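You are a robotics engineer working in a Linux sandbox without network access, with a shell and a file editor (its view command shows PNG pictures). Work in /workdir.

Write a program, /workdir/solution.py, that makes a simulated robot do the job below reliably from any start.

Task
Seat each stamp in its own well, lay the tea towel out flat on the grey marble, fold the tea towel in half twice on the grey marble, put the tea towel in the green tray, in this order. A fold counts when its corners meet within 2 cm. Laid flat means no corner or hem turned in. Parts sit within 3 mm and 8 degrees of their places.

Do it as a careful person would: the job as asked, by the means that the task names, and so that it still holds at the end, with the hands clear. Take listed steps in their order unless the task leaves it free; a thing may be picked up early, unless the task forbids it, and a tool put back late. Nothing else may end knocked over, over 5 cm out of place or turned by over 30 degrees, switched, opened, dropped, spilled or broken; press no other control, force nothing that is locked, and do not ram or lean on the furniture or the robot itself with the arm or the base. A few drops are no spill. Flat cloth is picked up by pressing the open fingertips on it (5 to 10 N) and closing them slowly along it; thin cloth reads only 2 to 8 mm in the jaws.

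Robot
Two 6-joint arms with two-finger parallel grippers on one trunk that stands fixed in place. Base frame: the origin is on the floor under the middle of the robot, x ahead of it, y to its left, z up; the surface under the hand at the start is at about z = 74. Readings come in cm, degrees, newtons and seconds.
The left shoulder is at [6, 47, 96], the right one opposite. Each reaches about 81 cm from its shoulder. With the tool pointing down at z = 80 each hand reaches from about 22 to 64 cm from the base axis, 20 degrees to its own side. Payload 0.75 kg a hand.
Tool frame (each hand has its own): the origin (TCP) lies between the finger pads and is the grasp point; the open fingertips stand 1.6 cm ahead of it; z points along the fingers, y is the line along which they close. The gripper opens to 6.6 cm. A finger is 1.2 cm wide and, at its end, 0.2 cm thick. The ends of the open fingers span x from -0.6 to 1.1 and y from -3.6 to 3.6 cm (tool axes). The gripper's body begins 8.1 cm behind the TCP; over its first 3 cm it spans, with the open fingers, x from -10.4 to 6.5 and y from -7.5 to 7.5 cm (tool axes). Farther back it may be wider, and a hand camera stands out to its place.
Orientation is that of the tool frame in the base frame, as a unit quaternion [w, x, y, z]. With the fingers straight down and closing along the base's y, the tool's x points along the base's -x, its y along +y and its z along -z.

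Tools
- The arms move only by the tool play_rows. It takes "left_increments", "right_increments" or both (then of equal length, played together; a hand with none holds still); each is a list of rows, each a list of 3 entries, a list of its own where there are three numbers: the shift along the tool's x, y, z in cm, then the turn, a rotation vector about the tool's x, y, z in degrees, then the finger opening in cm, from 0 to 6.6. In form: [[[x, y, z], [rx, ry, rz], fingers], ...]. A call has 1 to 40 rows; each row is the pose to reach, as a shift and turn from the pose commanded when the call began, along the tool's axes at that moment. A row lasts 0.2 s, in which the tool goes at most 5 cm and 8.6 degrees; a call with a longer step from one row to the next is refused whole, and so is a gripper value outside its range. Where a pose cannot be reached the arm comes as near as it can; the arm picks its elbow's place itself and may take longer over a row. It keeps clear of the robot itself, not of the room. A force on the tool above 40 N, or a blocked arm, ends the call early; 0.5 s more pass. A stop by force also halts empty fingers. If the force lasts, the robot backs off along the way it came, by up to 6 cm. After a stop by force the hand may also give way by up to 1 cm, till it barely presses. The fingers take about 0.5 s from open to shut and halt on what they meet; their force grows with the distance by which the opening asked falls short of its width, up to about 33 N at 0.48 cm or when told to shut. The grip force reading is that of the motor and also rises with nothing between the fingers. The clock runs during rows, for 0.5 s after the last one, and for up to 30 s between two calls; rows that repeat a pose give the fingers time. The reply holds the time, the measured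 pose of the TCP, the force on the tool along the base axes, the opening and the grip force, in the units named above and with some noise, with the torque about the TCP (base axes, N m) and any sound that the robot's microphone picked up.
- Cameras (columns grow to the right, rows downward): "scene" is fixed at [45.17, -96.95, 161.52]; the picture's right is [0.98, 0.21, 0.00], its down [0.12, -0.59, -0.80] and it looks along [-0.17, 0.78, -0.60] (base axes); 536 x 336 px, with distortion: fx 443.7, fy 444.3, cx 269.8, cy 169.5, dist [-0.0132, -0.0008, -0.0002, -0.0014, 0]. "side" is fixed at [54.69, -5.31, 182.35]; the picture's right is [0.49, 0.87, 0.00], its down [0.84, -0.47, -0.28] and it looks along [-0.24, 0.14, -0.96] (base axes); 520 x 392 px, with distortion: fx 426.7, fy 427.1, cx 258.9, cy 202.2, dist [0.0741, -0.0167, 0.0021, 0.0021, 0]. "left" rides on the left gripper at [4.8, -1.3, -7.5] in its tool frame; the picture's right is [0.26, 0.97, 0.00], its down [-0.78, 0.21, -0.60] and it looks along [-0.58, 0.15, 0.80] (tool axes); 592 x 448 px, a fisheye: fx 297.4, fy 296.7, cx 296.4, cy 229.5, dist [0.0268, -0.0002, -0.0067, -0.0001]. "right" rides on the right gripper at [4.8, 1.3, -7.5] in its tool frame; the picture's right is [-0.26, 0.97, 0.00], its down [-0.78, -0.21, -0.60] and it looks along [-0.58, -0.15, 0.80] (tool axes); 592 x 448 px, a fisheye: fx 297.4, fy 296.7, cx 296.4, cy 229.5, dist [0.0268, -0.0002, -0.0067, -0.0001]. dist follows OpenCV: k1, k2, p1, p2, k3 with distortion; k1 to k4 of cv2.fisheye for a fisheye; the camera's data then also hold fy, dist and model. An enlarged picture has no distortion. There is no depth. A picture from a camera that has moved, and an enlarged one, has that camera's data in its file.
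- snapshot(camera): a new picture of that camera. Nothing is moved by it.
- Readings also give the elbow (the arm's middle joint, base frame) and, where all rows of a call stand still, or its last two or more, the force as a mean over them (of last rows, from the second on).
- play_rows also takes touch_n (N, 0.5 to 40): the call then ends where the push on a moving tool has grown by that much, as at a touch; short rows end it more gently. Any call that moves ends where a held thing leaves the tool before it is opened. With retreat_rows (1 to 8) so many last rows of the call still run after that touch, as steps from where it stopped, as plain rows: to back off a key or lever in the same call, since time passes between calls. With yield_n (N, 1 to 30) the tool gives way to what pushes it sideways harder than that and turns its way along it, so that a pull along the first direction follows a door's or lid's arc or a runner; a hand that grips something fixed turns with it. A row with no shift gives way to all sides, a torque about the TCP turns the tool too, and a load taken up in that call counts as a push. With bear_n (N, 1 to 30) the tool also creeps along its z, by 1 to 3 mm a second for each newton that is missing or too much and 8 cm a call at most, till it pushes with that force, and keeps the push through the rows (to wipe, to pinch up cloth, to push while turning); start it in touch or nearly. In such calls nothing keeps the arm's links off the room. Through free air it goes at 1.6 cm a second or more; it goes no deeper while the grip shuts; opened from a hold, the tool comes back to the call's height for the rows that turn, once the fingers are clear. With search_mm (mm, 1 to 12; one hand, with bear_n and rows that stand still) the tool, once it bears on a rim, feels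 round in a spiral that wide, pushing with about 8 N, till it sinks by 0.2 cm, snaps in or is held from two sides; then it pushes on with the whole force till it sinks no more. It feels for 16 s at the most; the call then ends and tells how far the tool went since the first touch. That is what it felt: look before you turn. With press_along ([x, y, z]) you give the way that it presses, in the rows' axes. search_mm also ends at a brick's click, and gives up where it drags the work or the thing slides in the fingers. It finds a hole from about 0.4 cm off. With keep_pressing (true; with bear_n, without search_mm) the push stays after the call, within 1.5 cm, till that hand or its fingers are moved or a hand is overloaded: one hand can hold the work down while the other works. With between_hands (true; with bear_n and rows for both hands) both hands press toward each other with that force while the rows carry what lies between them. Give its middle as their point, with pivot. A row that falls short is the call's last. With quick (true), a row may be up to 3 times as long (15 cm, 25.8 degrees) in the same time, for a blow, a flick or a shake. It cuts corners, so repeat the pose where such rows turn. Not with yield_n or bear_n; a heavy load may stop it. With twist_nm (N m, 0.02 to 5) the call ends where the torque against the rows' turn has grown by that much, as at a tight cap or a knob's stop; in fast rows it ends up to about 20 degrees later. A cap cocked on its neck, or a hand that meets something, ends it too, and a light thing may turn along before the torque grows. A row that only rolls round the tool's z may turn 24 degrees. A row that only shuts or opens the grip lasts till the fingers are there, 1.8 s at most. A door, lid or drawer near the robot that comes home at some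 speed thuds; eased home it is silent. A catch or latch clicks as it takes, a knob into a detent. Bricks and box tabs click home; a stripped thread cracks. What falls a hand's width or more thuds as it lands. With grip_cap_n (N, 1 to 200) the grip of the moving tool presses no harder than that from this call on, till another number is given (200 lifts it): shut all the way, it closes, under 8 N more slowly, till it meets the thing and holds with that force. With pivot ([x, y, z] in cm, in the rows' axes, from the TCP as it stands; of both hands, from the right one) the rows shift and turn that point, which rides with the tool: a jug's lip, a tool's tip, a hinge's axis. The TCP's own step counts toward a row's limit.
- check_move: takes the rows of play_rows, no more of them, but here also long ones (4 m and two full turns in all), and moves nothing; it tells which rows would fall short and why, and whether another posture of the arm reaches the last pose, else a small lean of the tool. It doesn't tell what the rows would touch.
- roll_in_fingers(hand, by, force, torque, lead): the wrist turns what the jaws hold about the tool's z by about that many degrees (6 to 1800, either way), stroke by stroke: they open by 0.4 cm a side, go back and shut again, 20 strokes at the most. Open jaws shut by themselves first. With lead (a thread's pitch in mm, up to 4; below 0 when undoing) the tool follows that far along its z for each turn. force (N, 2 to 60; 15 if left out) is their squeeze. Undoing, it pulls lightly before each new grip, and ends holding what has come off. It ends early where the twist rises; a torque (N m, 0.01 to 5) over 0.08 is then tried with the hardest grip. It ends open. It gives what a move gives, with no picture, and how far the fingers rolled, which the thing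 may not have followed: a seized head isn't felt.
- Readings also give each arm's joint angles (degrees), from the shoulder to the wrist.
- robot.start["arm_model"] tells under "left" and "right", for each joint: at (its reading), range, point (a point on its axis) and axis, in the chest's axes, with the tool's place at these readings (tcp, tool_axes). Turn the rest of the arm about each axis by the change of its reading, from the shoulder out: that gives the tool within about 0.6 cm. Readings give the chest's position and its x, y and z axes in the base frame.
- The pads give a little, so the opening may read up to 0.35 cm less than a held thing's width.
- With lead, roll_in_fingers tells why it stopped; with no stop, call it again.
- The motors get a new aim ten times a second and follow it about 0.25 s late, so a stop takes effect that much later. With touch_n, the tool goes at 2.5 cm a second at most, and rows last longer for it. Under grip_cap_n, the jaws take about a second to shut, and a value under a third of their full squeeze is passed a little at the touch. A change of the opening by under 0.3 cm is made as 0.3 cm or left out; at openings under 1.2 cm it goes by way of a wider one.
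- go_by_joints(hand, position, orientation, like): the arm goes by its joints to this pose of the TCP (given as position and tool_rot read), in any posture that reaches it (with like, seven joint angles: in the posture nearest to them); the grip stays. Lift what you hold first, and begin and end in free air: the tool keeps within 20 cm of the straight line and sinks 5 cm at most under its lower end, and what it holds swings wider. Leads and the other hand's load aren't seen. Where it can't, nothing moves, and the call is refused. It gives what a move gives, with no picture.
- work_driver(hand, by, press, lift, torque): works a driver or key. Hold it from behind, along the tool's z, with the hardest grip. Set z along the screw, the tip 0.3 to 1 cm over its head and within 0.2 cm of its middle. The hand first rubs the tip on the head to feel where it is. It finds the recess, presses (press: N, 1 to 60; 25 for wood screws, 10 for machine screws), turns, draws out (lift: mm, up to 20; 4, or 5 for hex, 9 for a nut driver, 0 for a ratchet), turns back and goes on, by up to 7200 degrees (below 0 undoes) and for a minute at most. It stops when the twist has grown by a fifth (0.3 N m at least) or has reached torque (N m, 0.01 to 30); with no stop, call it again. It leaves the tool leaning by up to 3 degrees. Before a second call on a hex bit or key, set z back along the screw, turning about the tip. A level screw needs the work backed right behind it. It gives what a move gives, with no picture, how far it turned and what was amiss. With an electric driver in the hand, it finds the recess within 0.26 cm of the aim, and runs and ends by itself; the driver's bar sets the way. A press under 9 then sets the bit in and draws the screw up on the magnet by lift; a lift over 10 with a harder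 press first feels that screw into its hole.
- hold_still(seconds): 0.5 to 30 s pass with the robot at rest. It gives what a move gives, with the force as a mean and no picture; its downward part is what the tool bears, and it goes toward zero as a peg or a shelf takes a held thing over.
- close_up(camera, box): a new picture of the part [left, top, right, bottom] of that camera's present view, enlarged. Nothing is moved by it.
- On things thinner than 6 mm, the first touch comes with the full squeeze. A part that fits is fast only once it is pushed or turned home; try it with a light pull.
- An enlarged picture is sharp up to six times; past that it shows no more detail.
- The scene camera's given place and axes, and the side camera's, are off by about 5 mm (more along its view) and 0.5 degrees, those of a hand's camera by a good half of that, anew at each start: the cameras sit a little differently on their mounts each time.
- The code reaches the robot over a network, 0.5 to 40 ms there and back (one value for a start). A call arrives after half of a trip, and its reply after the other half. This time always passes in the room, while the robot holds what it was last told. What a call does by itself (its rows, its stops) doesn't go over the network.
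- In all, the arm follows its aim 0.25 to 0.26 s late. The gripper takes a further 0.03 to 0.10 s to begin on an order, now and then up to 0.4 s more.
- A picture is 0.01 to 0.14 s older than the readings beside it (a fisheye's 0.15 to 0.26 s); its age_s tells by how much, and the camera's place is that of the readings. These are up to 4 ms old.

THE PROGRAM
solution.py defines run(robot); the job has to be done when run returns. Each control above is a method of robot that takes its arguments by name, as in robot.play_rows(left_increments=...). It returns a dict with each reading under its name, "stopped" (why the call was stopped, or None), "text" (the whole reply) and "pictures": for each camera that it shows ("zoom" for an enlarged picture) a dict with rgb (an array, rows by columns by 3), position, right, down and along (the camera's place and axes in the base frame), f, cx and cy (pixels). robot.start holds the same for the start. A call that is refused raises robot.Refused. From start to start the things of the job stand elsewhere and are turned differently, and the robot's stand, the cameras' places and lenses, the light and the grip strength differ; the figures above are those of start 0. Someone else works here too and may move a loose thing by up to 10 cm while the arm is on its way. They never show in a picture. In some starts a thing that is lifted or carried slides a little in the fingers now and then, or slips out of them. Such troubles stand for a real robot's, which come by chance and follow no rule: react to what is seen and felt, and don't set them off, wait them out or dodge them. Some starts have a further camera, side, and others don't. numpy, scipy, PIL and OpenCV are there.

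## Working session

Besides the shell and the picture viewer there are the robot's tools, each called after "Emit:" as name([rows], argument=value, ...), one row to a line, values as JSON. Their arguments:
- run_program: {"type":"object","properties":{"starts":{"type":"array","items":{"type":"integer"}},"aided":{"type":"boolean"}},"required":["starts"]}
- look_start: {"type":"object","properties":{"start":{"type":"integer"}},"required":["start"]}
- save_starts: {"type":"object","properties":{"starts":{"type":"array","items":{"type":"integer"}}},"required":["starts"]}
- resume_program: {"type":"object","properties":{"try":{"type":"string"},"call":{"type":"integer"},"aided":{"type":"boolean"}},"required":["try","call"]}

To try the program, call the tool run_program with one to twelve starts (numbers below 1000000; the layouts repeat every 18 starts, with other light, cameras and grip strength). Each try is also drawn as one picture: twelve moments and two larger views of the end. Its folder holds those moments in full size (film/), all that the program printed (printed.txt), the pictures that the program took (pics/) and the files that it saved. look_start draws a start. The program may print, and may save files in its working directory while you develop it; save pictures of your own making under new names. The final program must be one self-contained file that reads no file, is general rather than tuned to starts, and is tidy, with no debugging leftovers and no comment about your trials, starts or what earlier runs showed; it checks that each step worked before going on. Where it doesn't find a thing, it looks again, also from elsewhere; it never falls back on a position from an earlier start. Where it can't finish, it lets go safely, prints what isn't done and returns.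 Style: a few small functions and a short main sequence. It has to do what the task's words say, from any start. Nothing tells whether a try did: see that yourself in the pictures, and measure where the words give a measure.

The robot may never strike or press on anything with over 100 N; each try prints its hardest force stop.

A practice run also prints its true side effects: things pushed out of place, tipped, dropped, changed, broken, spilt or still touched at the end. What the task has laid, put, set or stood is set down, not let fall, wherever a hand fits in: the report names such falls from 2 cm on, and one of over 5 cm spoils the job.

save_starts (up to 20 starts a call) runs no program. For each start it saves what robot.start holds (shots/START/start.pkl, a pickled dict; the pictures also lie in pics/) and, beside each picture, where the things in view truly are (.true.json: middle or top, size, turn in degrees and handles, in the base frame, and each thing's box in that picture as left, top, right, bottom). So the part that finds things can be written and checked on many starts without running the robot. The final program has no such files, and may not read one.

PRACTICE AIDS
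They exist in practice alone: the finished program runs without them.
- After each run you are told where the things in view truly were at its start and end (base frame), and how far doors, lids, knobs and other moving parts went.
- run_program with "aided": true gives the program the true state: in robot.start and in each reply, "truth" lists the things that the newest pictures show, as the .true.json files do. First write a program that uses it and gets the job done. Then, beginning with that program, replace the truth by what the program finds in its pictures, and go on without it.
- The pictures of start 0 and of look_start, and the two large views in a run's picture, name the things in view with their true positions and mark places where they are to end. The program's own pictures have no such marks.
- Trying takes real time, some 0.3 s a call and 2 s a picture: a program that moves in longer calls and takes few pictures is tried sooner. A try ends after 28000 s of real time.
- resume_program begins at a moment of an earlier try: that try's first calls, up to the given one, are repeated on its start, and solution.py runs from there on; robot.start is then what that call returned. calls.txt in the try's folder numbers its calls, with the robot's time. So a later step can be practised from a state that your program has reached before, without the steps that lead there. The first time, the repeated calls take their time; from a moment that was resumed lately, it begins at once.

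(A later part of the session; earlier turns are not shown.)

```bash
cd /workdir && for s in 129 135 138 131 125 136; do echo == $s; awk '/CHECKPOINT half/{p=1} p' runs/083_start$s/log.txt | cut -c1-260 | grep -v "^   tray\|CHECK\|find_tray"; done
```

```text
== 129
[280s/796] see_folded right band
     own view moves the middle by [ 0.01 -0.21]
   note: 285.4 play_rows ['left hand out of reach, approached as far as the arm can: row 23 (row 23: the arm would meet the other arm; short by 0.6 cm and 0.0 degrees)']
     hover left [0.04 0.   0.89] roll -1.0 right [0.11 0.13 0.75] roll 0.2     hover [[26.8,-7.8,74.6],[27.3,-8.2,74.9],[25.7,23.2,74.1],[26.1,22.8,74.5]] 75.9 MAX 31.5 01/23 0.7 0.7 03/12 30.6 31.5
     pressed left [ 0.43 -0.57  0.11] roll 0.1 right [0.71 0.78 0.25] roll 0.1     pressed [[26.5,-6.8,74.6],[27.0,-7.3,74.9],[26.5,23.6,74.1],[26.9,23.1,74.5]] 75.9 MAX 30.9 01/23 0.8 0.8 03/12 29.9 30.9
[308s/877] pinch right spot [29.5  8.1] miss [0.9 0.9 0.2] lean 19 w 6.4 gap 0.4 roll 0.11 nearest c3 12.6 
[307s/0] pinch left spot [46.5  8.9] miss [ 0.5 -0.7  0.1] lean 2 w 6.4 gap 0.32 roll 0.28 nearest c3 23.3 [[26.5,-4.2,74.3],[27.1,-4.8,75.2],[27.3,21.7,74.1],[27.7,21.3,74.5]]
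    ridge [[26.5,-4.2,74.3],[27.1,-4.8,75.2],[27.3,21.7,74.1],[27.7,21.3,74.5]] 76.9 MAX 26.5 01/23 1.2 0.7 03/12 25.5 26.5
[308s/882] lift True [0.36, 0.32] [[26.7,-4.6,74.4],[27.4,-5.3,75.2],[27.1,21.3,74.1],[27.6,20.9,74.5]] 0.41 top 77.3
[324s/965] let_go left right [[26.0,0.8,74.1],[23.8,2.1,74.2],[25.5,0.2,74.4],[25.4,0.9,75.0]] 0.26 top 77.2
[330s/973] see_folded sides [20.35 16.32 20.44 15.83] misfit 1.27 [[26.0,0.8,74.1],[23.8,2.1,74.2],[25.5,0.2,74.4],[25.4,0.9,75.0]] 0.26 top 77.2 MAX 2.6 01/23 2.6 0.9 03/12 1.1 2.6
    shut [[26.1,0.7,74.1],[23.9,2.1,74.2],[26.1,0.2,74.5],[26.1,0.9,74.9]] 76.7 MAX 2.9 01/23 2.6 0.8 03/12 0.8 2.9
[345s/1005] lift True [0.25] [[26.5,0.7,74.1],[24.2,2.0,74.2],[26.5,0.2,74.5],[26.5,0.9,74.9]] 0.25 top 78.0
    end [[50.0,42.9,74.7],[49.2,41.4,74.6],[50.9,44.1,74.7],[50.3,44.2,75.2]] 76.8 MAX 3.2 01/23 1.7 0.8 03/12 1.4 3.2
== 135
[284s/813] see_folded right band
     own view moves the middle by [-0.  -0.4]
   note: 286.3 go_by_joints ['the left forearm leant on something, up to 5 N']
   note: 287.4 go_by_joints ['the left forearm leant on something, up to 6 N']
     hover left [-0.04 -0.01  0.85] roll -0.2 right [-0.04  0.08  0.69] roll 0.2     hover [[27.3,-7.6,74.9],[27.5,-8.4,74.8],[27.3,23.3,74.1],[27.5,22.7,74.3]] 75.7 MAX 31.7 01/23 0.8 0.7 03/12 30.3 31.7
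     pressed left [ 0.19 -0.56  0.08] roll -0.0 right [0.61 0.8  0.27] roll 0.1     pressed [[27.0,-6.5,74.9],[27.2,-7.3,74.8],[27.8,23.4,74.1],[27.9,22.9,74.3]] 75.6 MAX 30.7 01/23 0.8 0.5 03/12 29.4 30.7
[306s/884] pinch right spot [30.7  7.2] miss [0.9 1.  0.3] lean 19 w 6.4 gap 0.4 roll 0.46 nearest c3 12.6 
[305s/0] pinch left spot [47.7  7.1] miss [ 0.2 -0.7  0.1] lean 2 w 6.4 gap 0.36 roll -0.07 nearest c0 23.4 [[26.7,-3.4,75.0],[27.0,-4.1,74.7],[28.0,20.8,74.1],[28.2,20.3,74.3]]
    ridge [[26.7,-3.4,75.0],[27.0,-4.1,74.7],[28.0,20.8,74.1],[28.2,20.3,74.3]] 77.0 MAX 24.9 01/23 0.8 0.6 03/12 23.8 24.9
[307s/892] lift True [0.38, 0.34] [[27.0,-3.9,75.0],[27.2,-4.6,74.7],[27.3,20.1,74.1],[27.6,19.6,74.3]] 0.39 top 77.2
[322s/979] let_go left right [[26.3,1.2,74.3],[24.7,2.2,74.1],[25.9,-0.4,74.1],[26.5,-0.4,74.4]] 0.26 top 77.1
[328s/989] see_folded sides [20.04 15.91 21.74 16.02] misfit 1.51 [[26.3,1.2,74.3],[24.7,2.2,74.1],[25.9,-0.4,74.1],[26.5,-0.4,74.4]] 0.26 top 77.1 MAX 3.2 01/23 1.9 0.7 03/12 1.6 2.9
    shut [[27.0,1.2,74.3],[25.4,2.2,74.1],[26.7,-0.4,74.1],[27.2,-0.4,74.3]] 77.0 MAX 3.2 01/23 1.9 0.5 03/12 1.6 2.9
[343s/1020] lift True [0.32] [[27.2,1.2,74.3],[25.6,2.1,74.1],[27.0,-0.4,74.1],[27.6,-0.4,74.3]] 0.26 top 78.2
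    end [[50.4,43.6,74.7],[49.6,42.0,74.5],[52.0,43.9,74.5],[51.9,44.5,74.8]] 76.8 MAX 3.4 01/23 1.8 0.7 03/12 1.8 3.1
== 138
[273s/850] see_folded right band
     own view moves the middle by [ 0.   -0.02]
   note: 278.6 play_rows ['left hand out of reach, approached as far as the arm can: row 24 (row 24: the arm would meet the other arm; short by 2.4 cm and 1.0 degrees)']
     hover left [-0.01  0.07  0.86] roll -0.9 right [0.06 0.11 0.75] roll 0.3     hover [[27.4,-8.4,75.0],[27.6,-8.5,74.8],[27.2,22.9,74.1],[27.1,22.3,74.8]] 75.3 MAX 31.4 01/23 0.3 0.9 03/12 30.7 31.4
     pressed left [ 0.3  -0.44  0.24] roll 0.0 right [0.64 0.7  0.37] roll 0.1     pressed [[27.0,-7.4,74.9],[27.3,-7.6,74.8],[27.9,23.1,74.1],[27.8,22.6,74.9]] 75.3 MAX 30.7 01/23 0.4 0.9 03/12 30.0 30.7
[300s/937] pinch right spot [30.9  7.1] miss [0.8 0.8 0.4] lean 19 w 6.4 gap 0.36 roll 0.19 nearest c0 13.2 
[299s/0] pinch left spot [47.9  7.4] miss [ 0.4 -0.4  0.3] lean 2 w 6.4 gap 0.61 roll 0.24 nearest c1 24.2 [[26.8,-4.4,74.9],[27.0,-4.6,74.8],[28.6,21.6,74.1],[28.4,20.9,74.9]]
    ridge [[26.8,-4.4,74.9],[27.0,-4.6,74.8],[28.6,21.6,74.1],[28.4,20.9,74.9]] 76.9 MAX 26.3 01/23 0.3 1.1 03/12 25.4 26.3
[301s/945] lift True [0.35, 0.28] [[27.0,-4.8,74.9],[27.2,-4.9,74.8],[28.6,21.6,74.1],[28.5,20.9,74.9]] 0.42 top 77.0
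[316s/1032] let_go left right [[26.2,0.4,74.3],[25.5,0.3,74.3],[24.0,1.5,74.1],[25.3,0.8,75.0]] 0.26 top 76.3
[322s/1041] see_folded sides [20.61 17.02 21.04 15.56] misfit 1.48 [[26.2,0.4,74.3],[25.5,0.3,74.3],[24.0,1.5,74.1],[25.3,0.8,75.0]] 0.26 top 76.3 MAX 2.5 01/23 0.7 1.7 03/12 1.2 1.9
    shut [[26.4,0.4,74.4],[25.7,0.3,74.3],[24.3,1.6,74.3],[25.7,0.8,75.1]] 76.1 MAX 2.4 01/23 0.7 1.8 03/12 1.1 1.9
[336s/1069] lift True [0.34] [[26.6,0.4,74.4],[25.9,0.3,74.3],[24.5,1.6,74.3],[26.0,0.8,75.1]] 0.26 top 77.6
    end [[50.8,40.2,74.7],[51.0,40.1,74.9],[49.9,39.0,75.1],[50.4,40.4,75.8]] 76.1 MAX 1.6 01/23 0.3 1.6 03/12 1.2 1.6
== 131
[288s/787] see_folded right band
     own view moves the middle by [-0.    0.02]
   note: 293.7 play_rows ['left hand out of reach, approached as far as the arm can: row 24 (row 24: the arm would meet the other arm; short by 2.7 cm and 1.0 degrees)']
     hover left [0.26 0.05 0.75] roll -1.1 right [0.05 0.09 0.64] roll 0.2     hover [[26.8,-8.8,74.4],[26.8,-8.9,74.1],[25.9,22.9,74.1],[26.3,22.0,74.3]] 75.3 MAX 31.8 01/23 0.3 1.0 03/12 30.8 31.8
     pressed left [ 0.55 -0.36  0.15] roll 0.1 right [0.65 0.74 0.37] roll 0.0     pressed [[26.5,-7.9,74.4],[26.4,-8.0,74.1],[26.6,23.2,74.1],[27.0,22.2,74.3]] 75.4 MAX 31.2 01/23 0.3 1.1 03/12 30.1 31.2
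[316s/872] pinch right spot [29.5  7.4] miss [0.9 0.9 0.4] lean 19 w 6.4 gap 0.36 roll 0.12 nearest c3 11.9 
[315s/0] pinch left spot [46.5  8. ] miss [ 0.6 -0.5  0.1] lean 2 w 6.4 gap 0.36 roll 0.29 nearest c3 23.3 [[26.3,-4.6,74.4],[26.2,-4.8,74.1],[27.0,20.9,74.1],[27.2,19.7,74.3]]
    ridge [[26.3,-4.6,74.4],[26.2,-4.8,74.1],[27.0,20.9,74.1],[27.2,19.7,74.3]] 77.3 MAX 25.7 01/23 0.4 1.2 03/12 24.3 25.7
[317s/877] lift True [0.34, 0.32] [[26.3,-4.8,74.3],[26.3,-5.0,74.1],[27.0,20.8,74.1],[27.0,19.3,74.3]] 0.41 top 77.7
[332s/965] let_go left right [[26.2,0.5,74.1],[24.8,0.5,74.2],[24.8,0.1,74.3],[26.2,0.0,74.7]] 0.25 top 76.1
[338s/973] see_folded sides [20.46 16.6  20.81 15.19] misfit 1.18 [[26.2,0.5,74.1],[24.8,0.5,74.2],[24.8,0.1,74.3],[26.2,0.0,74.7]] 0.25 top 76.1 MAX 1.6 01/23 1.4 1.5 03/12 0.8 0.4
    shut [[26.9,0.5,74.1],[25.5,0.5,74.2],[25.5,0.1,74.4],[26.9,0.1,74.7]] 76.5 MAX 1.5 01/23 1.4 1.4 03/12 0.7 0.4
[352s/1004] lift True [0.28] [[27.0,0.5,74.1],[25.6,0.5,74.2],[25.6,0.1,74.4],[27.0,0.1,74.6]] 0.25 top 77.6
    end [[50.6,42.3,74.5],[50.7,41.6,74.8],[51.1,41.7,74.9],[50.8,43.1,75.1]] 76.3 MAX 1.5 01/23 0.8 1.4 03/12 1.0 0.4
== 125
[374s/1056] see_folded left band
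     own view moves the middle by [ 0.08 -0.  ]
     hover left [-0.03  0.03  0.78] roll -0.3 right [0.24 0.07 0.72] roll -0.2     hover [[56.8,20.9,74.9],[55.9,20.5,74.3],[24.5,20.9,74.9],[25.5,21.5,74.2]] 76.4 MAX 32.3 01/23 1.2 1.4 03/12 31.3 31.4
     pressed left [ 0.5  -0.72  0.18] roll 0.2 right [0.67 0.87 0.39] roll -0.2     pressed [[56.8,20.8,74.9],[55.9,20.5,74.3],[25.2,20.9,74.9],[26.2,21.4,74.3]] 76.2 MAX 31.6 01/23 1.1 1.3 03/12 30.6 30.7
[399s/1117] pinch right spot [40.3  1.1] miss [0.8 1.  0.4] lean 20 w 6.4 gap 0.35 roll -0.29 nearest c1 22.2 
[399s/0] pinch left spot [40.7 18.1] miss [ 0.7 -0.8  0.2] lean 1 w 6.4 gap 0.42 roll 0.15 nearest c1 12.4 [[54.2,20.9,75.0],[53.3,20.7,74.3],[27.3,20.9,74.9],[29.6,21.7,74.2]]
    ridge [[54.2,20.9,75.0],[53.3,20.7,74.3],[27.3,20.9,74.9],[29.6,21.7,74.2]] 77.2 MAX 26.9 01/23 1.2 2.5 03/12 24.6 26.0
[400s/1121] lift True [0.32, 0.38] [[54.0,20.8,75.0],[53.2,20.6,74.3],[27.2,20.9,75.0],[29.4,21.8,74.2]] 0.42 top 77.6
[419s/1180] let_go left right [[26.1,23.9,74.1],[25.9,23.0,74.2],[23.8,23.6,74.7],[26.3,24.3,74.6]] 0.28 top 76.5
[425s/1187] see_folded sides [20.69 16.57 20.89 18.11] misfit 2.32 [[26.1,23.9,74.1],[25.9,23.0,74.2],[23.8,23.6,74.7],[26.3,24.3,74.6]] 0.28 top 76.5 MAX 2.6 01/23 0.9 2.6 03/12 0.7 2.2
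    shut [[26.2,23.7,74.1],[26.0,22.8,74.2],[23.9,23.3,74.7],[26.4,24.1,74.6]] 76.6 MAX 2.6 01/23 0.9 2.6 03/12 0.7 2.2
[440s/1209] lift True [0.29] [[26.2,23.7,74.1],[26.0,22.8,74.2],[23.9,23.3,74.7],[26.4,24.1,74.6]] 0.26 top 78.0
    end [[28.4,40.1,74.5],[29.2,40.1,74.7],[29.1,39.7,77.1],[27.9,40.5,75.0]] 77.1 MAX 2.7 01/23 0.8 2.5 03/12 0.8 2.4
== 136
[370s/1055] see_folded left band
     own view moves the middle by [ 0.24 -0.01]
     hover left [ 0.   -0.01  0.83] roll -0.3 right [0.08 0.05 0.82] roll -0.3     hover [[57.6,19.1,74.5],[55.6,20.2,74.1],[24.2,20.0,74.7],[26.7,20.8,74.2]] 76.7 MAX 33.4 01/23 2.3 2.7 03/12 30.9 31.4
     pressed left [ 0.32 -0.62  0.1 ] roll 0.1 right [0.63 0.96 0.43] roll -0.1     pressed [[57.7,19.1,74.5],[55.6,20.2,74.1],[24.8,20.1,74.7],[27.3,20.6,74.1]] 76.8 MAX 32.9 01/23 2.4 2.6 03/12 30.4 30.8
[394s/1118] pinch right spot [40.   0.2] miss [0.8 1.2 0.4] lean 20 w 6.4 gap 0.4 roll -0.07 nearest c3 21.8 
[394s/0] pinch left spot [40.8 17.2] miss [ 0.5 -0.8  0.1] lean 1 w 6.4 gap 0.35 roll -0.08 nearest c3 11.8 [[55.6,19.1,74.5],[53.9,20.1,74.1],[26.5,19.8,74.7],[30.3,20.5,74.1]]
    ridge [[55.6,19.1,74.5],[53.9,20.1,74.1],[26.5,19.8,74.7],[30.3,20.5,74.1]] 77.3 MAX 29.1 01/23 2.0 3.9 03/12 25.3 27.4
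[395s/1122] lift True [0.4, 0.35] [[55.6,18.9,74.5],[53.9,19.9,74.1],[26.4,19.7,74.7],[30.2,20.5,74.1]] 0.43 top 77.6
[409s/1168] let_go left right [[24.6,22.5,74.1],[25.5,23.2,74.3],[22.5,21.9,74.3],[27.0,23.5,74.4]] 0.28 top 76.3
[416s/1175] see_folded sides [20.87 16.45 20.81 18.3 ] misfit 2.46 [[24.6,22.5,74.1],[25.5,23.2,74.3],[22.5,21.9,74.3],[27.0,23.5,74.4]] 0.28 top 76.3 MAX 4.8 01/23 1.2 4.8 03/12 2.6 3.3
    shut [[25.0,22.3,74.1],[25.8,23.0,74.3],[22.9,21.7,74.3],[27.4,23.1,74.5]] 76.8 MAX 4.7 01/23 1.1 4.7 03/12 2.6 3.2
[430s/1197] lift True [0.3] [[25.1,22.3,74.1],[25.9,22.9,74.3],[23.0,21.6,74.3],[27.5,23.1,74.5]] 0.27 top 78.2
    end [[31.5,40.2,74.5],[30.8,41.8,74.6],[32.7,38.7,77.1],[30.3,43.3,74.7]] 78.2 MAX 5.7 01/23 1.7 5.7 03/12 3.3 4.4
```

```bash
cd /workdir && python3 dev/brief.py runs/083_start{121,125,136,139} 2>/dev/null; python3 dev/brief.py runs/083_start{125,136,139}; grep -h "own view" runs/083_start*/log.txt; cat dev/lab.py
```

```text
runs/083_start125 
  67s SURVEY 0.21 mis17.02 17.02 z[0.0,0.1,0.0,2.4] | 
  !pressed left [0.12 0.26 0.13] roll -0.1     pressed [[38.0,9.0,74.1],[41.1,23.6,74.2],[27.9,33.9,74.1],[30.1,2
  L:c0@2.1/w3.4/l1 ok[0.26]; 0.79,1,36; trail 
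  !pressed right [ 0.05 -0.2   0.21] roll -0.0     pressed [[51.9,22.7,104.4],[34.7,16.5,74.2],[31.8,3.1,74.1],[5
  R:c2@6.2/w3.4/l4 ok[0.19]; span45.4; EDGE False 
  168s SURVEY 0.69 mis11.23 10.46 z[2.2,0.5,0.8,0.0] | 
  !pressed left [-0.    0.12  0.16] roll -0.1     pressed [[56.6,40.3,76.4],[41.2,1.3,74.6],[40.1,-10.4,74.9],[29
  L:c3@1.9/w3.4/l0 ok[0.26]; 0.77,1,-66; trail 
  !pressed right [ 0.09 -0.19  0.26] roll 0.1     pressed [[59.1,16.2,78.6],[31.5,5.3,74.5],[34.8,15.3,74.1],[53.
  R:c1@4.0/w3.4/l13 ok[0.19]; span45.7; 
  !pressed right [-0.24 -0.12  0.13] roll -0.0     pressed [[33.6,18.4,74.4],[50.2,-4.5,77.2],[27.8,7.3,74.1],[54
  R:c2@1.0/w3.9/l5 ok[0.26]; 0.89,-1,48; EDGE True span40.6; 
  306s SURVEY 0.93 mis1.01 12.62 z[1.1,0.0,0.0,1.0] | 
  !hover left [-0.03 -0.12  0.85] roll -0.2 right [0.15 0.05 0.68] roll 0.1     hover [[57.0,30.9,75.2],[58.1,-8.
  
  !pressed left [ 0.31 -0.55  0.24] roll 0.2 right [0.74 0.85 0.41] roll 0.0     pressed [[57.4,30.7,75.2],[57.9,
  R:c3@19.2/w3.4/l29 L:c0@15.5/w3.4/l8 
  !ridge [[58.5,28.7,75.3],[57.5,-7.1,74.1],[26.1,-7.0,74.1],[29.6,33.2,75.2]] 75.4 MAX 49.0 01/23 35.8 40.4 03/1
  ok[0.19, 0.26]; 
  368s FOLDED sides [32.37 20.96 32.16 20.6 ] misfit 1.67 MAX 32.2 01/23 1.2 1.3 03/12 31.3 31.3  left band 
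  !own view moves the middle by [ 0.08 -0.  ]
  
  !hover left [-0.03  0.03  0.78] roll -0.3 right [0.24 0.07 0.72] roll -0.2     hover [[56.8,20.9,74.9],[55.9,20
  
  !pressed left [ 0.5  -0.72  0.18] roll 0.2 right [0.67 0.87 0.39] roll -0.2     pressed [[56.8,20.8,74.9],[55.9
  R:c1@22.2/w6.4/l20 L:c1@12.4/w6.4/l1 
  !ridge [[54.2,20.9,75.0],[53.3,20.7,74.3],[27.3,20.9,74.9],[29.6,21.7,74.2]] 77.2 MAX 26.9 01/23 1.2 2.5 03/12 
  ok[0.32, 0.38]; 
  425s FOLDED sides [20.69 16.57 20.89 18.11] misfit 2.32 MAX 2.6 01/23 0.9 2.6 03/12 0.7 2.2 
  !shut [[26.2,23.7,74.1],[26.0,22.8,74.2],[23.9,23.3,74.7],[26.4,24.1,74.6]] 76.6 MAX 2.6 01/23 0.9 2.6 03/12 0.
  ok[0.29]; 
  !end [[28.4,40.1,74.5],[29.2,40.1,74.7],[29.1,39.7,77.1],[27.9,40.5,75.0]] 77.1 MAX 2.7 01/23 0.8 2.5 03/12 0.8
  
  !tray  {'centre': [39.2, 48.5, 75.1], 'yaw': -94.0, 'tilt': 0, 'foot_top_z': [74.0, 76.2]}
  END 440 /1209
runs/083_start136 
  64s SURVEY 0.21 mis16.76 15.71 z[0.0,0.0,0.0,3.4] | 
  !pressed left [-0.12  0.15  0.1 ] roll 0.1     pressed [[38.6,4.8,74.1],[42.3,17.3,74.1],[29.1,28.1,74.1],[32.6
  L:c0@2.0/w3.4/l0 ok[0.28]; 0.74,1,30; trail 
  !pressed right [-0.13 -0.16  0.35] roll -0.1     pressed [[52.0,22.6,103.3],[37.9,10.8,74.4],[27.5,10.3,74.1],[
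  R:c2@3.1/w3.4/l13 ok[0.23]; span45.6; EDGE False 
  163s SURVEY 0.58 mis17.28 17.28 z[3.2,0.0,0.0,0.0] | 
  !pressed left [-0.09  0.26  0.05] roll -0.1     pressed [[56.9,40.2,77.3],[33.1,6.8,74.1],[51.9,-10.3,74.1],[30
  L:c3@1.5/w3.4/l0 ok[0.25]; 0.81,1,-54; trail 
  !pressed right [-0.16 -0.06  0.25] roll -0.0     pressed [[45.5,21.4,81.0],[29.0,2.5,74.1],[49.5,8.1,74.1],[51.
  R:c1@3.7/w3.4/l3 ok[0.17]; span45.4; 
  !pressed right [-0.04 -0.14  0.27] roll -0.0     pressed [[33.2,25.5,74.1],[55.2,-10.3,74.1],[29.1,7.4,74.3],[5
  R:c2@0.8/w3.9/l7 ok[0.28]; 0.84,-1,48; EDGE True span40.0; 
  299s SURVEY 0.96 mis1.14 12.04 z[0.2,0.1,0.1,0.0] | 
  !hover left [0.07 0.02 0.85] roll -0.1 right [0.06 0.13 0.83] roll 0.1     hover [[55.6,37.2,74.3],[58.4,-7.3,7
  
  !pressed left [ 0.18 -0.41  0.05] roll 0.2 right [0.67 0.91 0.54] roll 0.2     pressed [[55.8,37.1,74.3],[58.4,
  
  !note: 331.0 play_rows ['right hand out of reach, approached as far as the arm can: row 3 (row 3: joint 2 at it
  R:c3@19.4/w3.4/l32 L:c0@20.0/w3.4/l3 
  !ridge [[57.9,34.3,74.3],[58.2,-5.9,74.2],[26.9,-6.9,74.1],[26.9,33.2,74.1]] 76.2 MAX 51.6 01/23 40.2 40.1 03/1
  ok[0.28, 0.25]; 
  364s FOLDED sides [32.85 21.7  32.24 19.97] misfit 2.04 MAX 33.4 01/23 2.3 2.7 03/12 30.9 31.4  left band 
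  !own view moves the middle by [ 0.24 -0.01]
  
  !hover left [ 0.   -0.01  0.83] roll -0.3 right [0.08 0.05 0.82] roll -0.3     hover [[57.6,19.1,74.5],[55.6,20
  
  !pressed left [ 0.32 -0.62  0.1 ] roll 0.1 right [0.63 0.96 0.43] roll -0.1     pressed [[57.7,19.1,74.5],[55.6
  R:c3@21.8/w6.4/l20 L:c3@11.8/w6.4/l1 
  !ridge [[55.6,19.1,74.5],[53.9,20.1,74.1],[26.5,19.8,74.7],[30.3,20.5,74.1]] 77.3 MAX 29.1 01/23 2.0 3.9 03/12 
  ok[0.4, 0.35]; 
  416s FOLDED sides [20.87 16.45 20.81 18.3 ] misfit 2.46 MAX 4.8 01/23 1.2 4.8 03/12 2.6 3.3 
  !shut [[25.0,22.3,74.1],[25.8,23.0,74.3],[22.9,21.7,74.3],[27.4,23.1,74.5]] 76.8 MAX 4.7 01/23 1.1 4.7 03/12 2.
  ok[0.3]; 
  !end [[31.5,40.2,74.5],[30.8,41.8,74.6],[32.7,38.7,77.1],[30.3,43.3,74.7]] 78.2 MAX 5.7 01/23 1.7 5.7 03/12 3.3
  
  !tray  None
  END 430 /1197
runs/083_start139 
  64s SURVEY 0.21 mis15.95 15.11 z[0.0,0.0,0.0,3.5] | 
  !pressed left [0.01 0.14 0.42] roll -0.1     pressed [[42.1,2.9,74.1],[47.2,16.3,74.1],[35.8,28.5,74.1],[44.9,2
  L:c0@2.7/w3.4/l1 MISS[0.0]; none; 
  !pressed left [-0.13 -0.12  0.28] roll 0.1     pressed [[40.7,2.7,74.1],[47.2,16.2,74.1],[36.7,28.9,74.1],[45.0
  L:c2@1.1/w3.4/l1 ok[0.27]; 0.79,1,-132; trail 
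  !pressed right [ 0.04 -0.12  0.31] roll 0.1     pressed [[32.2,4.8,74.1],[52.3,16.6,75.6],[49.2,23.0,100.2],[49
  R:c0@4.6/w3.4/l13 ok[0.21]; span45.6; EDGE False 
  185s SURVEY 0.61 mis15.28 15.28 z[1.1,0.0,0.4,0.0] | 
  !pressed left [-0.09  0.25  0.22] roll -0.0     pressed [[53.3,-10.6,75.2],[28.8,21.7,74.1],[50.4,42.3,74.5],[3
  L:c1@1.0/w3.4/l0 ok[0.21]; 0.76,1,-36; trail 
  !pressed right [ 0.04 -0.15  0.17] roll -0.0     pressed [[32.6,19.3,74.1],[51.5,23.1,104.5],[42.6,17.2,80.0],[
  R:c3@4.6/w3.4/l1 ok[0.18]; span45.5; EDGE False 
  275s SURVEY 0.56 mis20.32 20.32 z[0.0,4.1,0.0,0.0] | 
  !GAVE UP
  END 275 /819
     own view moves the middle by [ 0.01 -0.44]
     own view moves the middle by [ 0.08 -0.  ]
     own view moves the middle by [ 0.01 -0.21]
     own view moves the middle by [ 0.   -0.17]
     own view moves the middle by [-0.    0.02]
     own view moves the middle by [ 0.   -0.18]
     own view moves the middle by [ 0.   -0.01]
     own view moves the middle by [-0.  -0.4]
     own view moves the middle by [ 0.24 -0.01]
     own view moves the middle by [ 0.   -0.15]
     own view moves the middle by [ 0.   -0.02]
import sys,cv2,numpy as np
sys.path.insert(0,'/workdir/dev'); from mont import mont
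ims=[]
for f in sys.argv[3:]:
    im=cv2.imread(f)[...,::-1].copy(); im=cv2.resize(im,None,fx=float(sys.argv[2]),fy=float(sys.argv[2]),interpolation=cv2.INTER_CUBIC); cv2.putText(im,f.split('start')[1].split('/')[0]+'/'+f.split('/')[-1][:3],(2,14),0,0.5,(255,0,0),2); ims.append(im)
mont(ims,cols=int(sys.argv[1]))
```

```bash
cd /workdir && cat dev/skew.py; python3 -W ignore dev/skew.py runs/0{77,79,80,82,83}_start* 2>&1 | cut -c1-200
```

```text
import sys,re,ast,numpy as np
def cs(l):
    m=re.search(r'\[\[.*?\]\]',l); return m and np.array(ast.literal_eval(m[0]))
def mx(c): return np.linalg.norm(c[:,None]-c,axis=-1).max()
U=lambda v:v/np.linalg.norm(v)
for d in sys.argv[1:]:
    L=open(d+'/log.txt').read().split('\n'); flats=[]; rounds=0; yaw=None
    for l in L:
        c=cs(l)
        if c is None: continue
        if '] survey' in l:
            rounds+=1
            if np.linalg.norm(c[0]-c[1])>41 and np.linalg.norm(c[2]-c[3])>41 and np.linalg.norm(c[0]-c[2])>50 and np.linalg.norm(c[1]-c[3])>50: flats.append(c)
        if '] see_folded' in l and mx(c)>20 and flats:
            flat=flats[-1]; face=np.sign(np.cross(flat[1,:2]-flat[0,:2],flat[2,:2]-flat[1,:2])); hem=np.sign(flat[0,1]-flat[1,1])
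            sk=[]
            for f in flats:
                a=(f[0]-f[1]+f[3]-f[2])[:2]; a*=np.sign(a[1]); b=(f[0]-f[3]+f[1]-f[2])[:2]; b*=np.sign(b[0]); sk.append(round(np.degrees(np.arcsin(U(a)@U(b))),1))
            w=c[0,:2]-c[3,:2]+c[1,:2]-c[2,:2]; rightward=abs(w[0])>abs(w[1])
            top=[0,3] if (hem>0) else [1,2]; bot=[1,2] if hem>0 else [0,3]
            w=U(w); w*=np.sign(w[0] if rightward else w[1]); u=np.array([-w[1],w[0]])
            k=np.argsort(c[top,:2]@w); top=[top[i] for i in k]; bot=[bot[i] for i in k]; D=(c[bot]-c[top])[:,:2]
            print(d[5:],f"f{face:+.0f} h{hem:+.0f} {'R' if rightward else 'O'} surveys {rounds} skew {sk} turn {np.degrees(np.arctan2(b[1],b[0])):+.1f} e {D[0]@u:+.1f} {D[1]@u:+.1f} s {D[0]@w:+.1f} {D[1]@w:+.1f} sides",np.linalg.norm(flat-np.roll(flat,-1,0),axis=1).round(1),'z',(flat[:,2]-74.1).round(1))
            break
077_start75 f+1 h+1 O surveys 4 skew [np.float64(-1.5), np.float64(-1.8)] turn +2.7 e -0.2 -0.0 s -0.0 +0.9 sides [43.3 30.8 43.8 30.5] z [0.8 0.1 0.  0.1]
077_start76 f+1 h+1 O surveys 4 skew [np.float64(-0.3), np.float64(-0.8)] turn +5.5 e -0.3 +0.1 s -0.1 +0.4 sides [43.6 30.3 43.6 30.2] z [1.  0.2 0.1 0. ]
077_start78 f+1 h+1 O surveys 4 skew [np.float64(-1.7), np.float64(-2.1)] turn +1.7 e -0.8 -0.0 s -0.3 +0.3 sides [42.9 30.7 43.7 31. ] z [0. 0. 0. 0.]
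077_start81 f-1 h+1 O surveys 5 skew [np.float64(0.6), np.float64(0.7)] turn +4.8 e -2.4 -0.1 s -1.8 -1.6 sides [43.5 30.2 42.6 30.7] z [1.  1.3 0.2 0. ]
077_start82 f-1 h+1 O surveys 5 skew [np.float64(1.0), np.float64(0.9)] turn +6.3 e -1.3 -0.3 s -2.0 -2.1 sides [44.  30.2 43.2 30.1] z [1.1 0.  0.1 0. ]
077_start86 f+1 h+1 O surveys 4 skew [np.float64(-1.0), np.float64(-1.7)] turn +2.8 e -1.3 +0.2 s -0.5 -0.6 sides [42.6 30.7 43.6 30.8] z [0.1 0.  0.  0. ]
077_start89 f+1 h+1 R surveys 4 skew [np.float64(-0.7), np.float64(-1.8)] turn +3.3 e -1.2 -0.3 s -0.7 -0.2 sides [42.9 30.7 43.6 30.8] z [0.  0.  0.3 0. ]
079_start46 f+1 h+1 O surveys 3 skew [np.float64(-0.4)] turn +3.4 e -0.4 -0.4 s -0.4 +0.9 sides [43.1 31.5 44.3 30.1] z [0.3 0.3 0.  0. ]
079_start48 f+1 h+1 O surveys 3 skew [np.float64(-1.4)] turn +0.7 e +0.1 -0.4 s +0.7 +1.6 sides [43.3 30.6 44.4 30.7] z [0.6 0.  0.1 0. ]
079_start49 f-1 h-1 O surveys 4 skew [np.float64(0.1)] turn +2.4 e -0.5 +0.3 s -0.6 -0.8 sides [43.7 31.  44.1 29.9] z [0.  0.4 0.  0. ]
079_start51 f-1 h+1 O surveys 4 skew [np.float64(-0.6)] turn +1.0 e -1.1 -0.0 s -0.9 -0.1 sides [44.1 30.7 43.8 30.6] z [0.6 0.  0.  0.2]
079_start91 f+1 h+1 R surveys 3 skew [np.float64(-2.2)] turn -0.1 e -2.8 -1.2 s +5.5 +0.7 sides [43.6 30.1 44.3 30.6] z [0.8 0.4 0.2 0. ]
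079_start93 f+1 h+1 O surveys 4 skew [np.float64(-1.6), np.float64(-1.7)] turn +0.8 e -0.3 -0.0 s +0.1 +0.8 sides [43.3 30.8 43.8 30.7] z [0.8 0.  0.6 0. ]
079_start95 f+1 h+1 O surveys 3 skew [np.float64(-1.0)] turn -0.2 e -0.7 -0.2 s +0.2 +0.8 sides [42.5 30.8 44.3 30.8] z [0.  0.  0.5 0. ]
079_start97 f+1 h+1 O surveys 3 skew [np.float64(-0.2)] turn +2.0 e -0.3 +0.0 s -0.3 +0.6 sides [42.2 31.2 44.3 30.5] z [0.8 0.  0.6 0. ]
080_start109 f+1 h+1 R surveys 3 skew [np.float64(-1.0)] turn +1.7 e -0.1 -0.1 s +0.4 +0.8 sides [43.3 30.6 44.4 30.5] z [0.  0.1 0.4 0. ]
080_start111 f+1 h+1 O surveys 6 skew [np.float64(-2.6), np.float64(-3.0), np.float64(-1.8), np.float64(-1.7)] turn +2.5 e -2.1 +0.5 s -1.4 -0.4 sides [43.5 29.4 44.2 30.4] z [0.  0.2 0.1 0. ]
080_start112 f+1 h+1 O surveys 8 skew [np.float64(-3.5)] turn +1.4 e -0.2 +2.0 s -0.1 +2.3 sides [43.2 30.5 42.2 27.6] z [0.  0.1 0.9 1.2]
080_start114 f+1 h+1 O surveys 5 skew [np.float64(-0.8), np.float64(-1.1), np.float64(-1.4)] turn +1.1 e +0.2 +0.1 s +0.1 +0.8 sides [43.3 30.  44.  30.9] z [0.  0.1 0.  0. ]
080_start115 f-1 h+1 O surveys 5 skew [np.float64(0.9), np.float64(0.4)] turn +1.2 e -1.8 -5.6 s -1.1 -3.1 sides [44.  28.3 43.3 31.3] z [0.4 0.  0.  0. ]
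080_start117 f+1 h+1 O surveys 7 skew [np.float64(-0.2), np.float64(-0.6)] turn +0.6 e -0.2 -0.1 s -0.0 +0.7 sides [43.7 30.5 44.1 31.1] z [0. 0. 0. 0.]
080_start118 f+1 h+1 O surveys 5 skew [np.float64(-2.0), np.float64(-2.2), np.float64(-2.2)] turn -1.2 e -0.6 -0.2 s -0.4 +0.6 sides [43.3 29.5 44.  30.5] z [0.1 1.  0.  0. ]
080_start119 f+1 h+1 O surveys 3 skew [np.float64(-0.8)] turn +1.7 e -0.2 +0.2 s -0.1 +0.5 sides [42.9 30.4 44.2 30.8] z [0.5 0.1 0.  0. ]
082_start113 f-1 h+1 O surveys 3 skew [np.float64(2.0)] turn +4.8 e -0.2 +0.9 s -1.9 -1.6 sides [44.4 31.  41.8 30.4] z [1.  0.2 0.1 0. ]
082_start114 f+1 h+1 O surveys 3 skew [np.float64(-1.5), np.float64(-1.5)] turn +0.1 e -0.1 +0.2 s +0.3 +0.4 sides [43.4 29.2 43.8 31. ] z [0.  0.5 0.  0. ]
082_start115 f+1 h+1 O surveys 2 skew [np.float64(-1.2)] turn +1.5 e -0.1 +1.8 s -0.8 -0.8 sides [42.4 30.2 44.3 30.8] z [0.  0.  0.8 0. ]
082_start117 f+1 h+1 O surveys 3 skew [np.float64(-0.3), np.float64(-0.5)] turn +2.3 e -0.3 -0.1 s -0.0 +0.7 sides [43.6 30.7 43.2 31.1] z [0. 0. 0. 0.]
082_start119 f+1 h+1 O surveys 3 skew [np.float64(-0.8), np.float64(-1.4)] turn +1.9 e -0.3 +0.4 s +0.2 +0.6 sides [44.  30.4 44.2 30.6] z [0.  0.1 0.3 0. ]
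082_start120 f+1 h+1 O surveys 3 skew [np.float64(-0.6), np.float64(-0.8)] turn +3.6 e -0.3 +0.2 s -0.3 +0.5 sides [43.6 30.5 44.  30.3] z [0. 0. 0. 0.]
082_start122 f+1 h+1 O surveys 4 skew [np.float64(-1.5), np.float64(-0.2), np.float64(-0.8)] turn +1.7 e -0.1 +0.1 s +0.1 +0.6 sides [43.7 30.5 44.  30.9] z [0.1 0.3 0.  0. ]
082_start123 f+1 h+1 O surveys 3 skew [np.float64(-1.2), np.float64(-1.5)] turn +0.9 e +0.2 +0.1 s +0.4 +0.8 sides [43.5 30.8 44.1 30.9] z [0.  0.  0.1 0.1]
082_start134 f+1 h+1 O surveys 2 skew [np.float64(-1.3)] turn +0.5 e +0.4 -2.3 s +1.3 -0.4 sides [43.5 31.1 44.  30. ] z [0.6 0.  0.6 0. ]
082_start46 f-1 h+1 O surveys 4 skew [np.float64(1.2), np.float64(1.8)] turn +6.5 e -0.5 -8.7 s -0.5 -7.8 sides [43.5 30.2 43.6 31.2] z [0.4 1.3 0.1 0. ]
083_start124 f+1 h+1 O surveys 3 skew [np.float64(-0.5), np.float64(-1.7)] turn +1.4 e -0.6 +0.2 s -0.1 +0.7 sides [43.8 30.5 44.1 30.6] z [0.  0.  0.1 0. ]
083_start129 f+1 h+1 O surveys 3 skew [np.float64(-1.2), np.float64(-1.6)] turn +3.7 e -0.5 +0.4 s -0.4 +0.4 sides [44.  30.7 43.7 30.4] z [0.  0.1 0.4 0.1]
083_start130 f+1 h+1 O surveys 2 skew [np.float64(-1.3)] turn +0.2 e -0.2 -0.2 s +0.3 +1.0 sides [42.9 30.2 44.3 31. ] z [0.  0.  0.9 0. ]
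083_start131 f+1 h+1 O surveys 3 skew [np.float64(-1.1), np.float64(-1.5)] turn +1.1 e +0.0 +0.4 s -0.1 +0.9 sides [43.6 31.  43.7 30.4] z [0. 0. 0. 0.]
083_start132 f+1 h+1 O surveys 3 skew [np.float64(-0.2), np.float64(-1.2)] turn +1.8 e -0.3 +0.1 s -0.1 +0.8 sides [44.1 30.3 43.8 30.1] z [0.  0.2 0.2 0. ]
083_start133 f+1 h+1 O surveys 3 skew [np.float64(-0.6), np.float64(-1.1)] turn +4.2 e -0.3 +0.4 s -0.3 +0.6 sides [43.5 30.8 44.  30.5] z [0.  0.  0.4 0. ]
083_start135 f+1 h+1 O surveys 3 skew [np.float64(-0.5), np.float64(-1.0)] turn +2.4 e -0.2 +0.2 s -0.8 +0.6 sides [43.9 30.6 44.  30.2] z [0.2 0.  0.  0. ]
083_start136 f-1 h+1 R surveys 3 skew [np.float64(2.7)] turn +5.7 e -0.9 +1.1 s -2.5 -2.0 sides [44.6 30.9 42.  30.1] z [0.2 0.1 0.1 0. ]
083_start137 f+1 h+1 O surveys 3 skew [np.float64(-1.2), np.float64(-1.4)] turn +2.0 e -0.4 -0.0 s -0.3 +0.7 sides [44.1 30.5 44.  30.6] z [0.4 0.  0.4 0. ]
083_start138 f+1 h+1 O surveys 2 skew [np.float64(-1.2)] turn -0.5 e -0.3 -0.1 s -0.1 +0.6 sides [43.7 29.8 44.2 30.5] z [1.  0.3 0.9 0. ]
```

```bash
cd /workdir && python3 -W ignore dev/uv.py runs/0{77,79,80,82}_start* 2>&1 | cut -c1-150; python3 dev/lab.py 4 0.9 runs/083_start125/dbg/00{4,5}_*.jpg runs/083_start136/dbg/00{4,5}_*.jpg runs/083_start139/dbg/*take_long_edge.jpg runs/083_start139/dbg/*survey.jpg
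```

```text
077/75 f+1 h+1 OS e -0.2 -0.0 s -0.0 +0.9 z 0.8/1.2 0.0/0.4 (again) | F2 d +1.1 +1.4 m -0.1 h -0.4 e' -0.9 -1.1 MAX 1.8/2.0 | tray d +0.7 +1.3 m +0.2 
077/76 f+1 h+1 OS e -0.3 +0.1 s -0.1 +0.4 z 1.0/1.1 0.0/0.3 (again) | F2 d +1.3 +0.6 m +0.8 h -0.7 e' -1.2 -0.1 MAX 2.2/2.3 | tray d +1.1 +0.7 m +0.9 
077/78 f+1 h+1 OS e -0.8 -0.0 s -0.3 +0.3 z 0.6/0.1 0.1/0.2 | F2 d +1.3 +0.5 m -0.8 h +1.5 e' -0.5 +0.1 MAX 2.4/2.4 | tray d +1.2 +0.7 m -0.4 h +1.4 e
077/81 f-1 h+1 OS e -2.4 -0.1 s -1.8 -1.6 z 0.5/0.0 0.0/0.7 | F2 d +3.9 -1.6 m -1.4 h +1.2 e' -1.7 +0.3 MAX 4.7/4.9 | tray d +3.6 -1.5 m -0.7 h +1.4 e
077/82 f-1 h+1 OS e -1.3 -0.3 s -2.0 -2.1 z 0.7/0.0 0.0/0.7 | F2 d +3.9 -1.7 m -0.3 h -0.7 e' -1.8 -0.3 MAX 4.3/4.3 | tray d +3.6 -1.6 m +0.4 h -0.9 e
077/86 f+1 h+1 OS e -1.3 +0.2 s -0.5 -0.6 z 1.3/0.5 0.3/0.4 | F2 d +1.8 +0.1 m -0.2 h -0.6 e' -1.5 +0.3 MAX 2.3/2.3 | tray d +1.5 +0.2 m +0.3 h -0.5 e
077/89 f+1 h+1 RS e -1.2 -0.3 s -0.7 -0.2 z 0.0/0.0 0.0/0.1 | F2 d +0.6 +1.7 m +1.5 h -2.0 e' -0.3 -1.8 MAX 4.0/4.0 | tray d +0.4 +2.0 m +1.7 h -2.2 e
079/46 f+1 h+1 O  e -0.4 -0.4 s -0.4 +0.9 z 0.0/0.1 0.0/0.1 | F2 d +1.6 +1.4 m -1.5 h +1.4 e' -0.7 -0.7 MAX 3.7/3.7 | tray d +1.3 +1.5 m -0.9 h +1.0 e
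079/48 f+1 h+1 O  e +0.1 -0.4 s +0.7 +1.6 z 0.7/0.7 0.0/0.1
079/49 f-1 h-1 O  e -0.5 +0.3 s -0.6 -0.8 z 0.6/0.0 0.0/0.0 | F2 d +1.6 +0.6 m +0.4 h -0.5 e' -0.7 -0.7 MAX 1.9/2.1 | tray d +1.2 +0.8 m +0.6 h -0.5 e
079/51 f-1 h+1 O  e -1.1 -0.0 s -0.9 -0.1 z 0.3/0.4 0.1/0.8 | F2 d +1.6 +0.0 m -1.0 h -0.9 e' -1.3 -0.7 MAX 2.1/2.1 | tray d +1.6 +0.5 m -0.1 h -1.1 e
079/91 f+1 h+1 R  e -2.8 -1.2 s +5.5 +0.7 z 0.5/0.6 0.0/0.0 | F2 d +2.0 +0.0 m +0.3 h -2.0 e' -1.2 -2.2 MAX 3.9/4.0 | tray d +0.7 +0.0 m +0.4 h -2.2 e
079/92 f+1 h+1 R  e -0.3 -1.4 s +0.2 +0.5 z 0.0/0.0 0.5/0.3 | F2 d +2.0 -0.8 m +1.2 h -3.4 e' -1.9 -0.7 MAX 5.0/5.0 | tray d +1.4 -1.2 m -0.0 h -3.1 e
079/93 f+1 h+1 OS e -0.3 -0.0 s +0.1 +0.8 z 1.5/2.4 0.0/0.2 | F2 d +0.6 +1.4 m -1.1 h +0.9 e' -0.4 -0.7 MAX 2.5/2.5 | tray d +0.4 +1.5 m -0.6 h +0.7 e
079/95 f+1 h+1 O  e -0.7 -0.2 s +0.2 +0.8 z 0.0/0.0 0.0/0.3
079/97 f+1 h+1 O  e -0.3 +0.0 s -0.3 +0.6 z 0.0/0.7 0.0/0.2 | F2 d +3.2 +0.7 m +1.2 h -1.2 e' -2.0 +0.0 MAX 3.9/3.9 | tray d +3.1 +0.7 m +1.9 h -1.0 e
080/109 f+1 h+1 R  e -0.1 -0.1 s +0.4 +0.8 z 0.2/0.3 0.0/0.3 | F2 d +1.8 -0.3 m +0.1 h -1.5 e' -0.6 -0.1 MAX 2.2/2.2 | tray d +1.0 -0.1 m +0.7 h -1.8 
080/111 f+1 h+1 OS e -2.1 +0.5 s -1.4 -0.4 z 0.9/0.0 0.1/0.1 | F2 d +2.3 -1.4 m +0.6 h -1.1 e' -2.8 +0.6 MAX 3.7/3.7 | tray d +2.2 -0.8 m +1.2 h -1.0 
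080/112 f+1 h+1 OS e -0.2 +2.0 s -0.1 +2.3 z 0.8/0.7 0.0/1.9 | F2 d +0.9 +2.7 m +0.9 h +0.9 e' -0.4 +2.1 MAX 3.4/3.9 | tray d +0.3 +2.8 m +2.0 h +0.9 
080/114 f+1 h+1 OS e +0.2 +0.1 s +0.1 +0.8 z 0.3/0.4 0.0/0.2 | F2 d +0.9 +3.0 m -1.9 h +1.0 e' -0.2 -1.7 MAX 4.3/4.3 | tray d +0.4 +3.3 m -1.4 h +0.9 
080/115 f-1 h+1 O  e -1.8 -5.6 s -1.1 -3.1 z 0.5/0.0 1.6/0.1 | F2 d +3.2 -1.8 m -0.8 h -0.5 e' -3.3 -0.8 MAX 4.6/4.6 | tray d +3.4 -1.4 m -0.5 h -0.7 
080/117 f+1 h+1 OS e -0.2 -0.1 s -0.0 +0.7 z 0.0/0.1 0.2/0.2 | F2 d +0.7 +0.1 m +1.0 h -0.9 e' -0.3 +0.2 MAX 1.7/1.7 | tray d +0.5 +0.6 m +1.4 h -0.8 
080/118 f+1 h+1 OS e -0.6 -0.2 s -0.4 +0.6 z 0.0/0.5 0.0/0.1 | F2 d +0.5 +1.3 m -0.0 h -0.3 e' -0.7 -0.6 MAX 1.4/1.5 | tray d +0.3 +1.4 m +0.3 h -0.4 
080/119 f+1 h+1 O  e -0.2 +0.2 s -0.1 +0.5 z 0.5/0.4 0.3/0.4 | F2 d +2.7 +1.2 m -0.8 h +0.2 e' -1.6 -0.6 MAX 3.1/3.2 | tray d +2.3 +1.5 m -0.3 h +0.2 
082/113 f-1 h+1 O  e -0.2 +0.9 s -1.9 -1.6 z 0.6/0.3 0.0/0.3 | F2 d +3.8 -1.4 m +1.4 h -1.8 e' -1.9 +0.6 MAX 5.0/5.0 | tray d +3.6 -1.2 m +2.6 h -1.7 
082/114 f+1 h+1 OS e -0.1 +0.2 s +0.3 +0.4 z 0.0/0.2 0.5/0.5 | F2 d +1.7 +0.1 m +1.3 h -1.1 e' -1.2 +0.1 MAX 2.7/2.7 | tray d +1.5 +0.1 m +2.0 h -1.0 
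082/115 f+1 h+1 O  e -0.1 +1.8 s -0.8 -0.8 z 1.1/0.2 0.0/0.0 | F2 d +2.1 -0.5 m +1.4 h -2.4 e' +0.0 +2.1 MAX 4.3/4.3 | tray d +1.9 -1.1 m +2.0 h -1.6 
082/117 f+1 h+1 OS e -0.3 -0.1 s -0.0 +0.7 z 0.0/0.0 0.0/0.2 | F2 d +1.1 +1.8 m +0.2 h +0.0 e' -0.6 -1.1 MAX 2.1/2.2 | tray d +0.8 +1.9 m +0.4 h -0.0 
082/119 f+1 h+1 OS e -0.3 +0.4 s +0.2 +0.6 z 0.2/0.3 0.1/0.6 | F2 d +1.2 +1.6 m -1.5 h +0.3 e' -0.2 -0.5 MAX 3.0/3.0 | tray d +1.3 +1.9 m -1.2 h +0.4 
082/120 f+1 h+1 OS e -0.3 +0.2 s -0.3 +0.5 z 0.7/0.6 0.0/0.2 | F2 d +1.4 +0.2 m -0.4 h -0.2 e' -0.3 +0.5 MAX 1.4/1.4 | tray d +0.9 +0.7 m +0.0 h -0.1 
082/122 f+1 h+1 OS e -0.1 +0.1 s +0.1 +0.6 z 0.0/0.4 0.4/0.6 | F2 d +0.7 -0.2 m -0.5 h +0.3 e' -0.2 +0.7 MAX 1.2/1.3 | tray d +0.4 +0.5 m -0.0 h +0.2 
082/123 f+1 h+1 OS e +0.2 +0.1 s +0.4 +0.8 z 0.7/0.8 0.0/0.3 | F2 d +0.9 +1.1 m -1.3 h +0.8 e' -0.2 -1.0 MAX 2.7/2.7 | tray d +0.4 +1.4 m -0.6 h +0.9 
082/134 f+1 h+1 O  e +0.4 -2.3 s +1.3 -0.4 z 0.0/0.6 0.8/0.0 | F2 d -0.2 +2.7 m -0.2 h +0.0 e' +0.2 -1.4 MAX 3.0/3.0 | tray d -0.7 +2.9 m +0.6 h -0.1 
082/46 f-1 h+1 OS e -0.5 -8.7 s -0.5 -7.8 z 0.3/0.2 0.0/0.1 | F2 d +1.1 -0.2 m -1.4 h +0.5 e' +0.1 -1.5 MAX 2.2/2.2 | tray d +1.1 -0.1 m -0.5 h +0.6 e
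```

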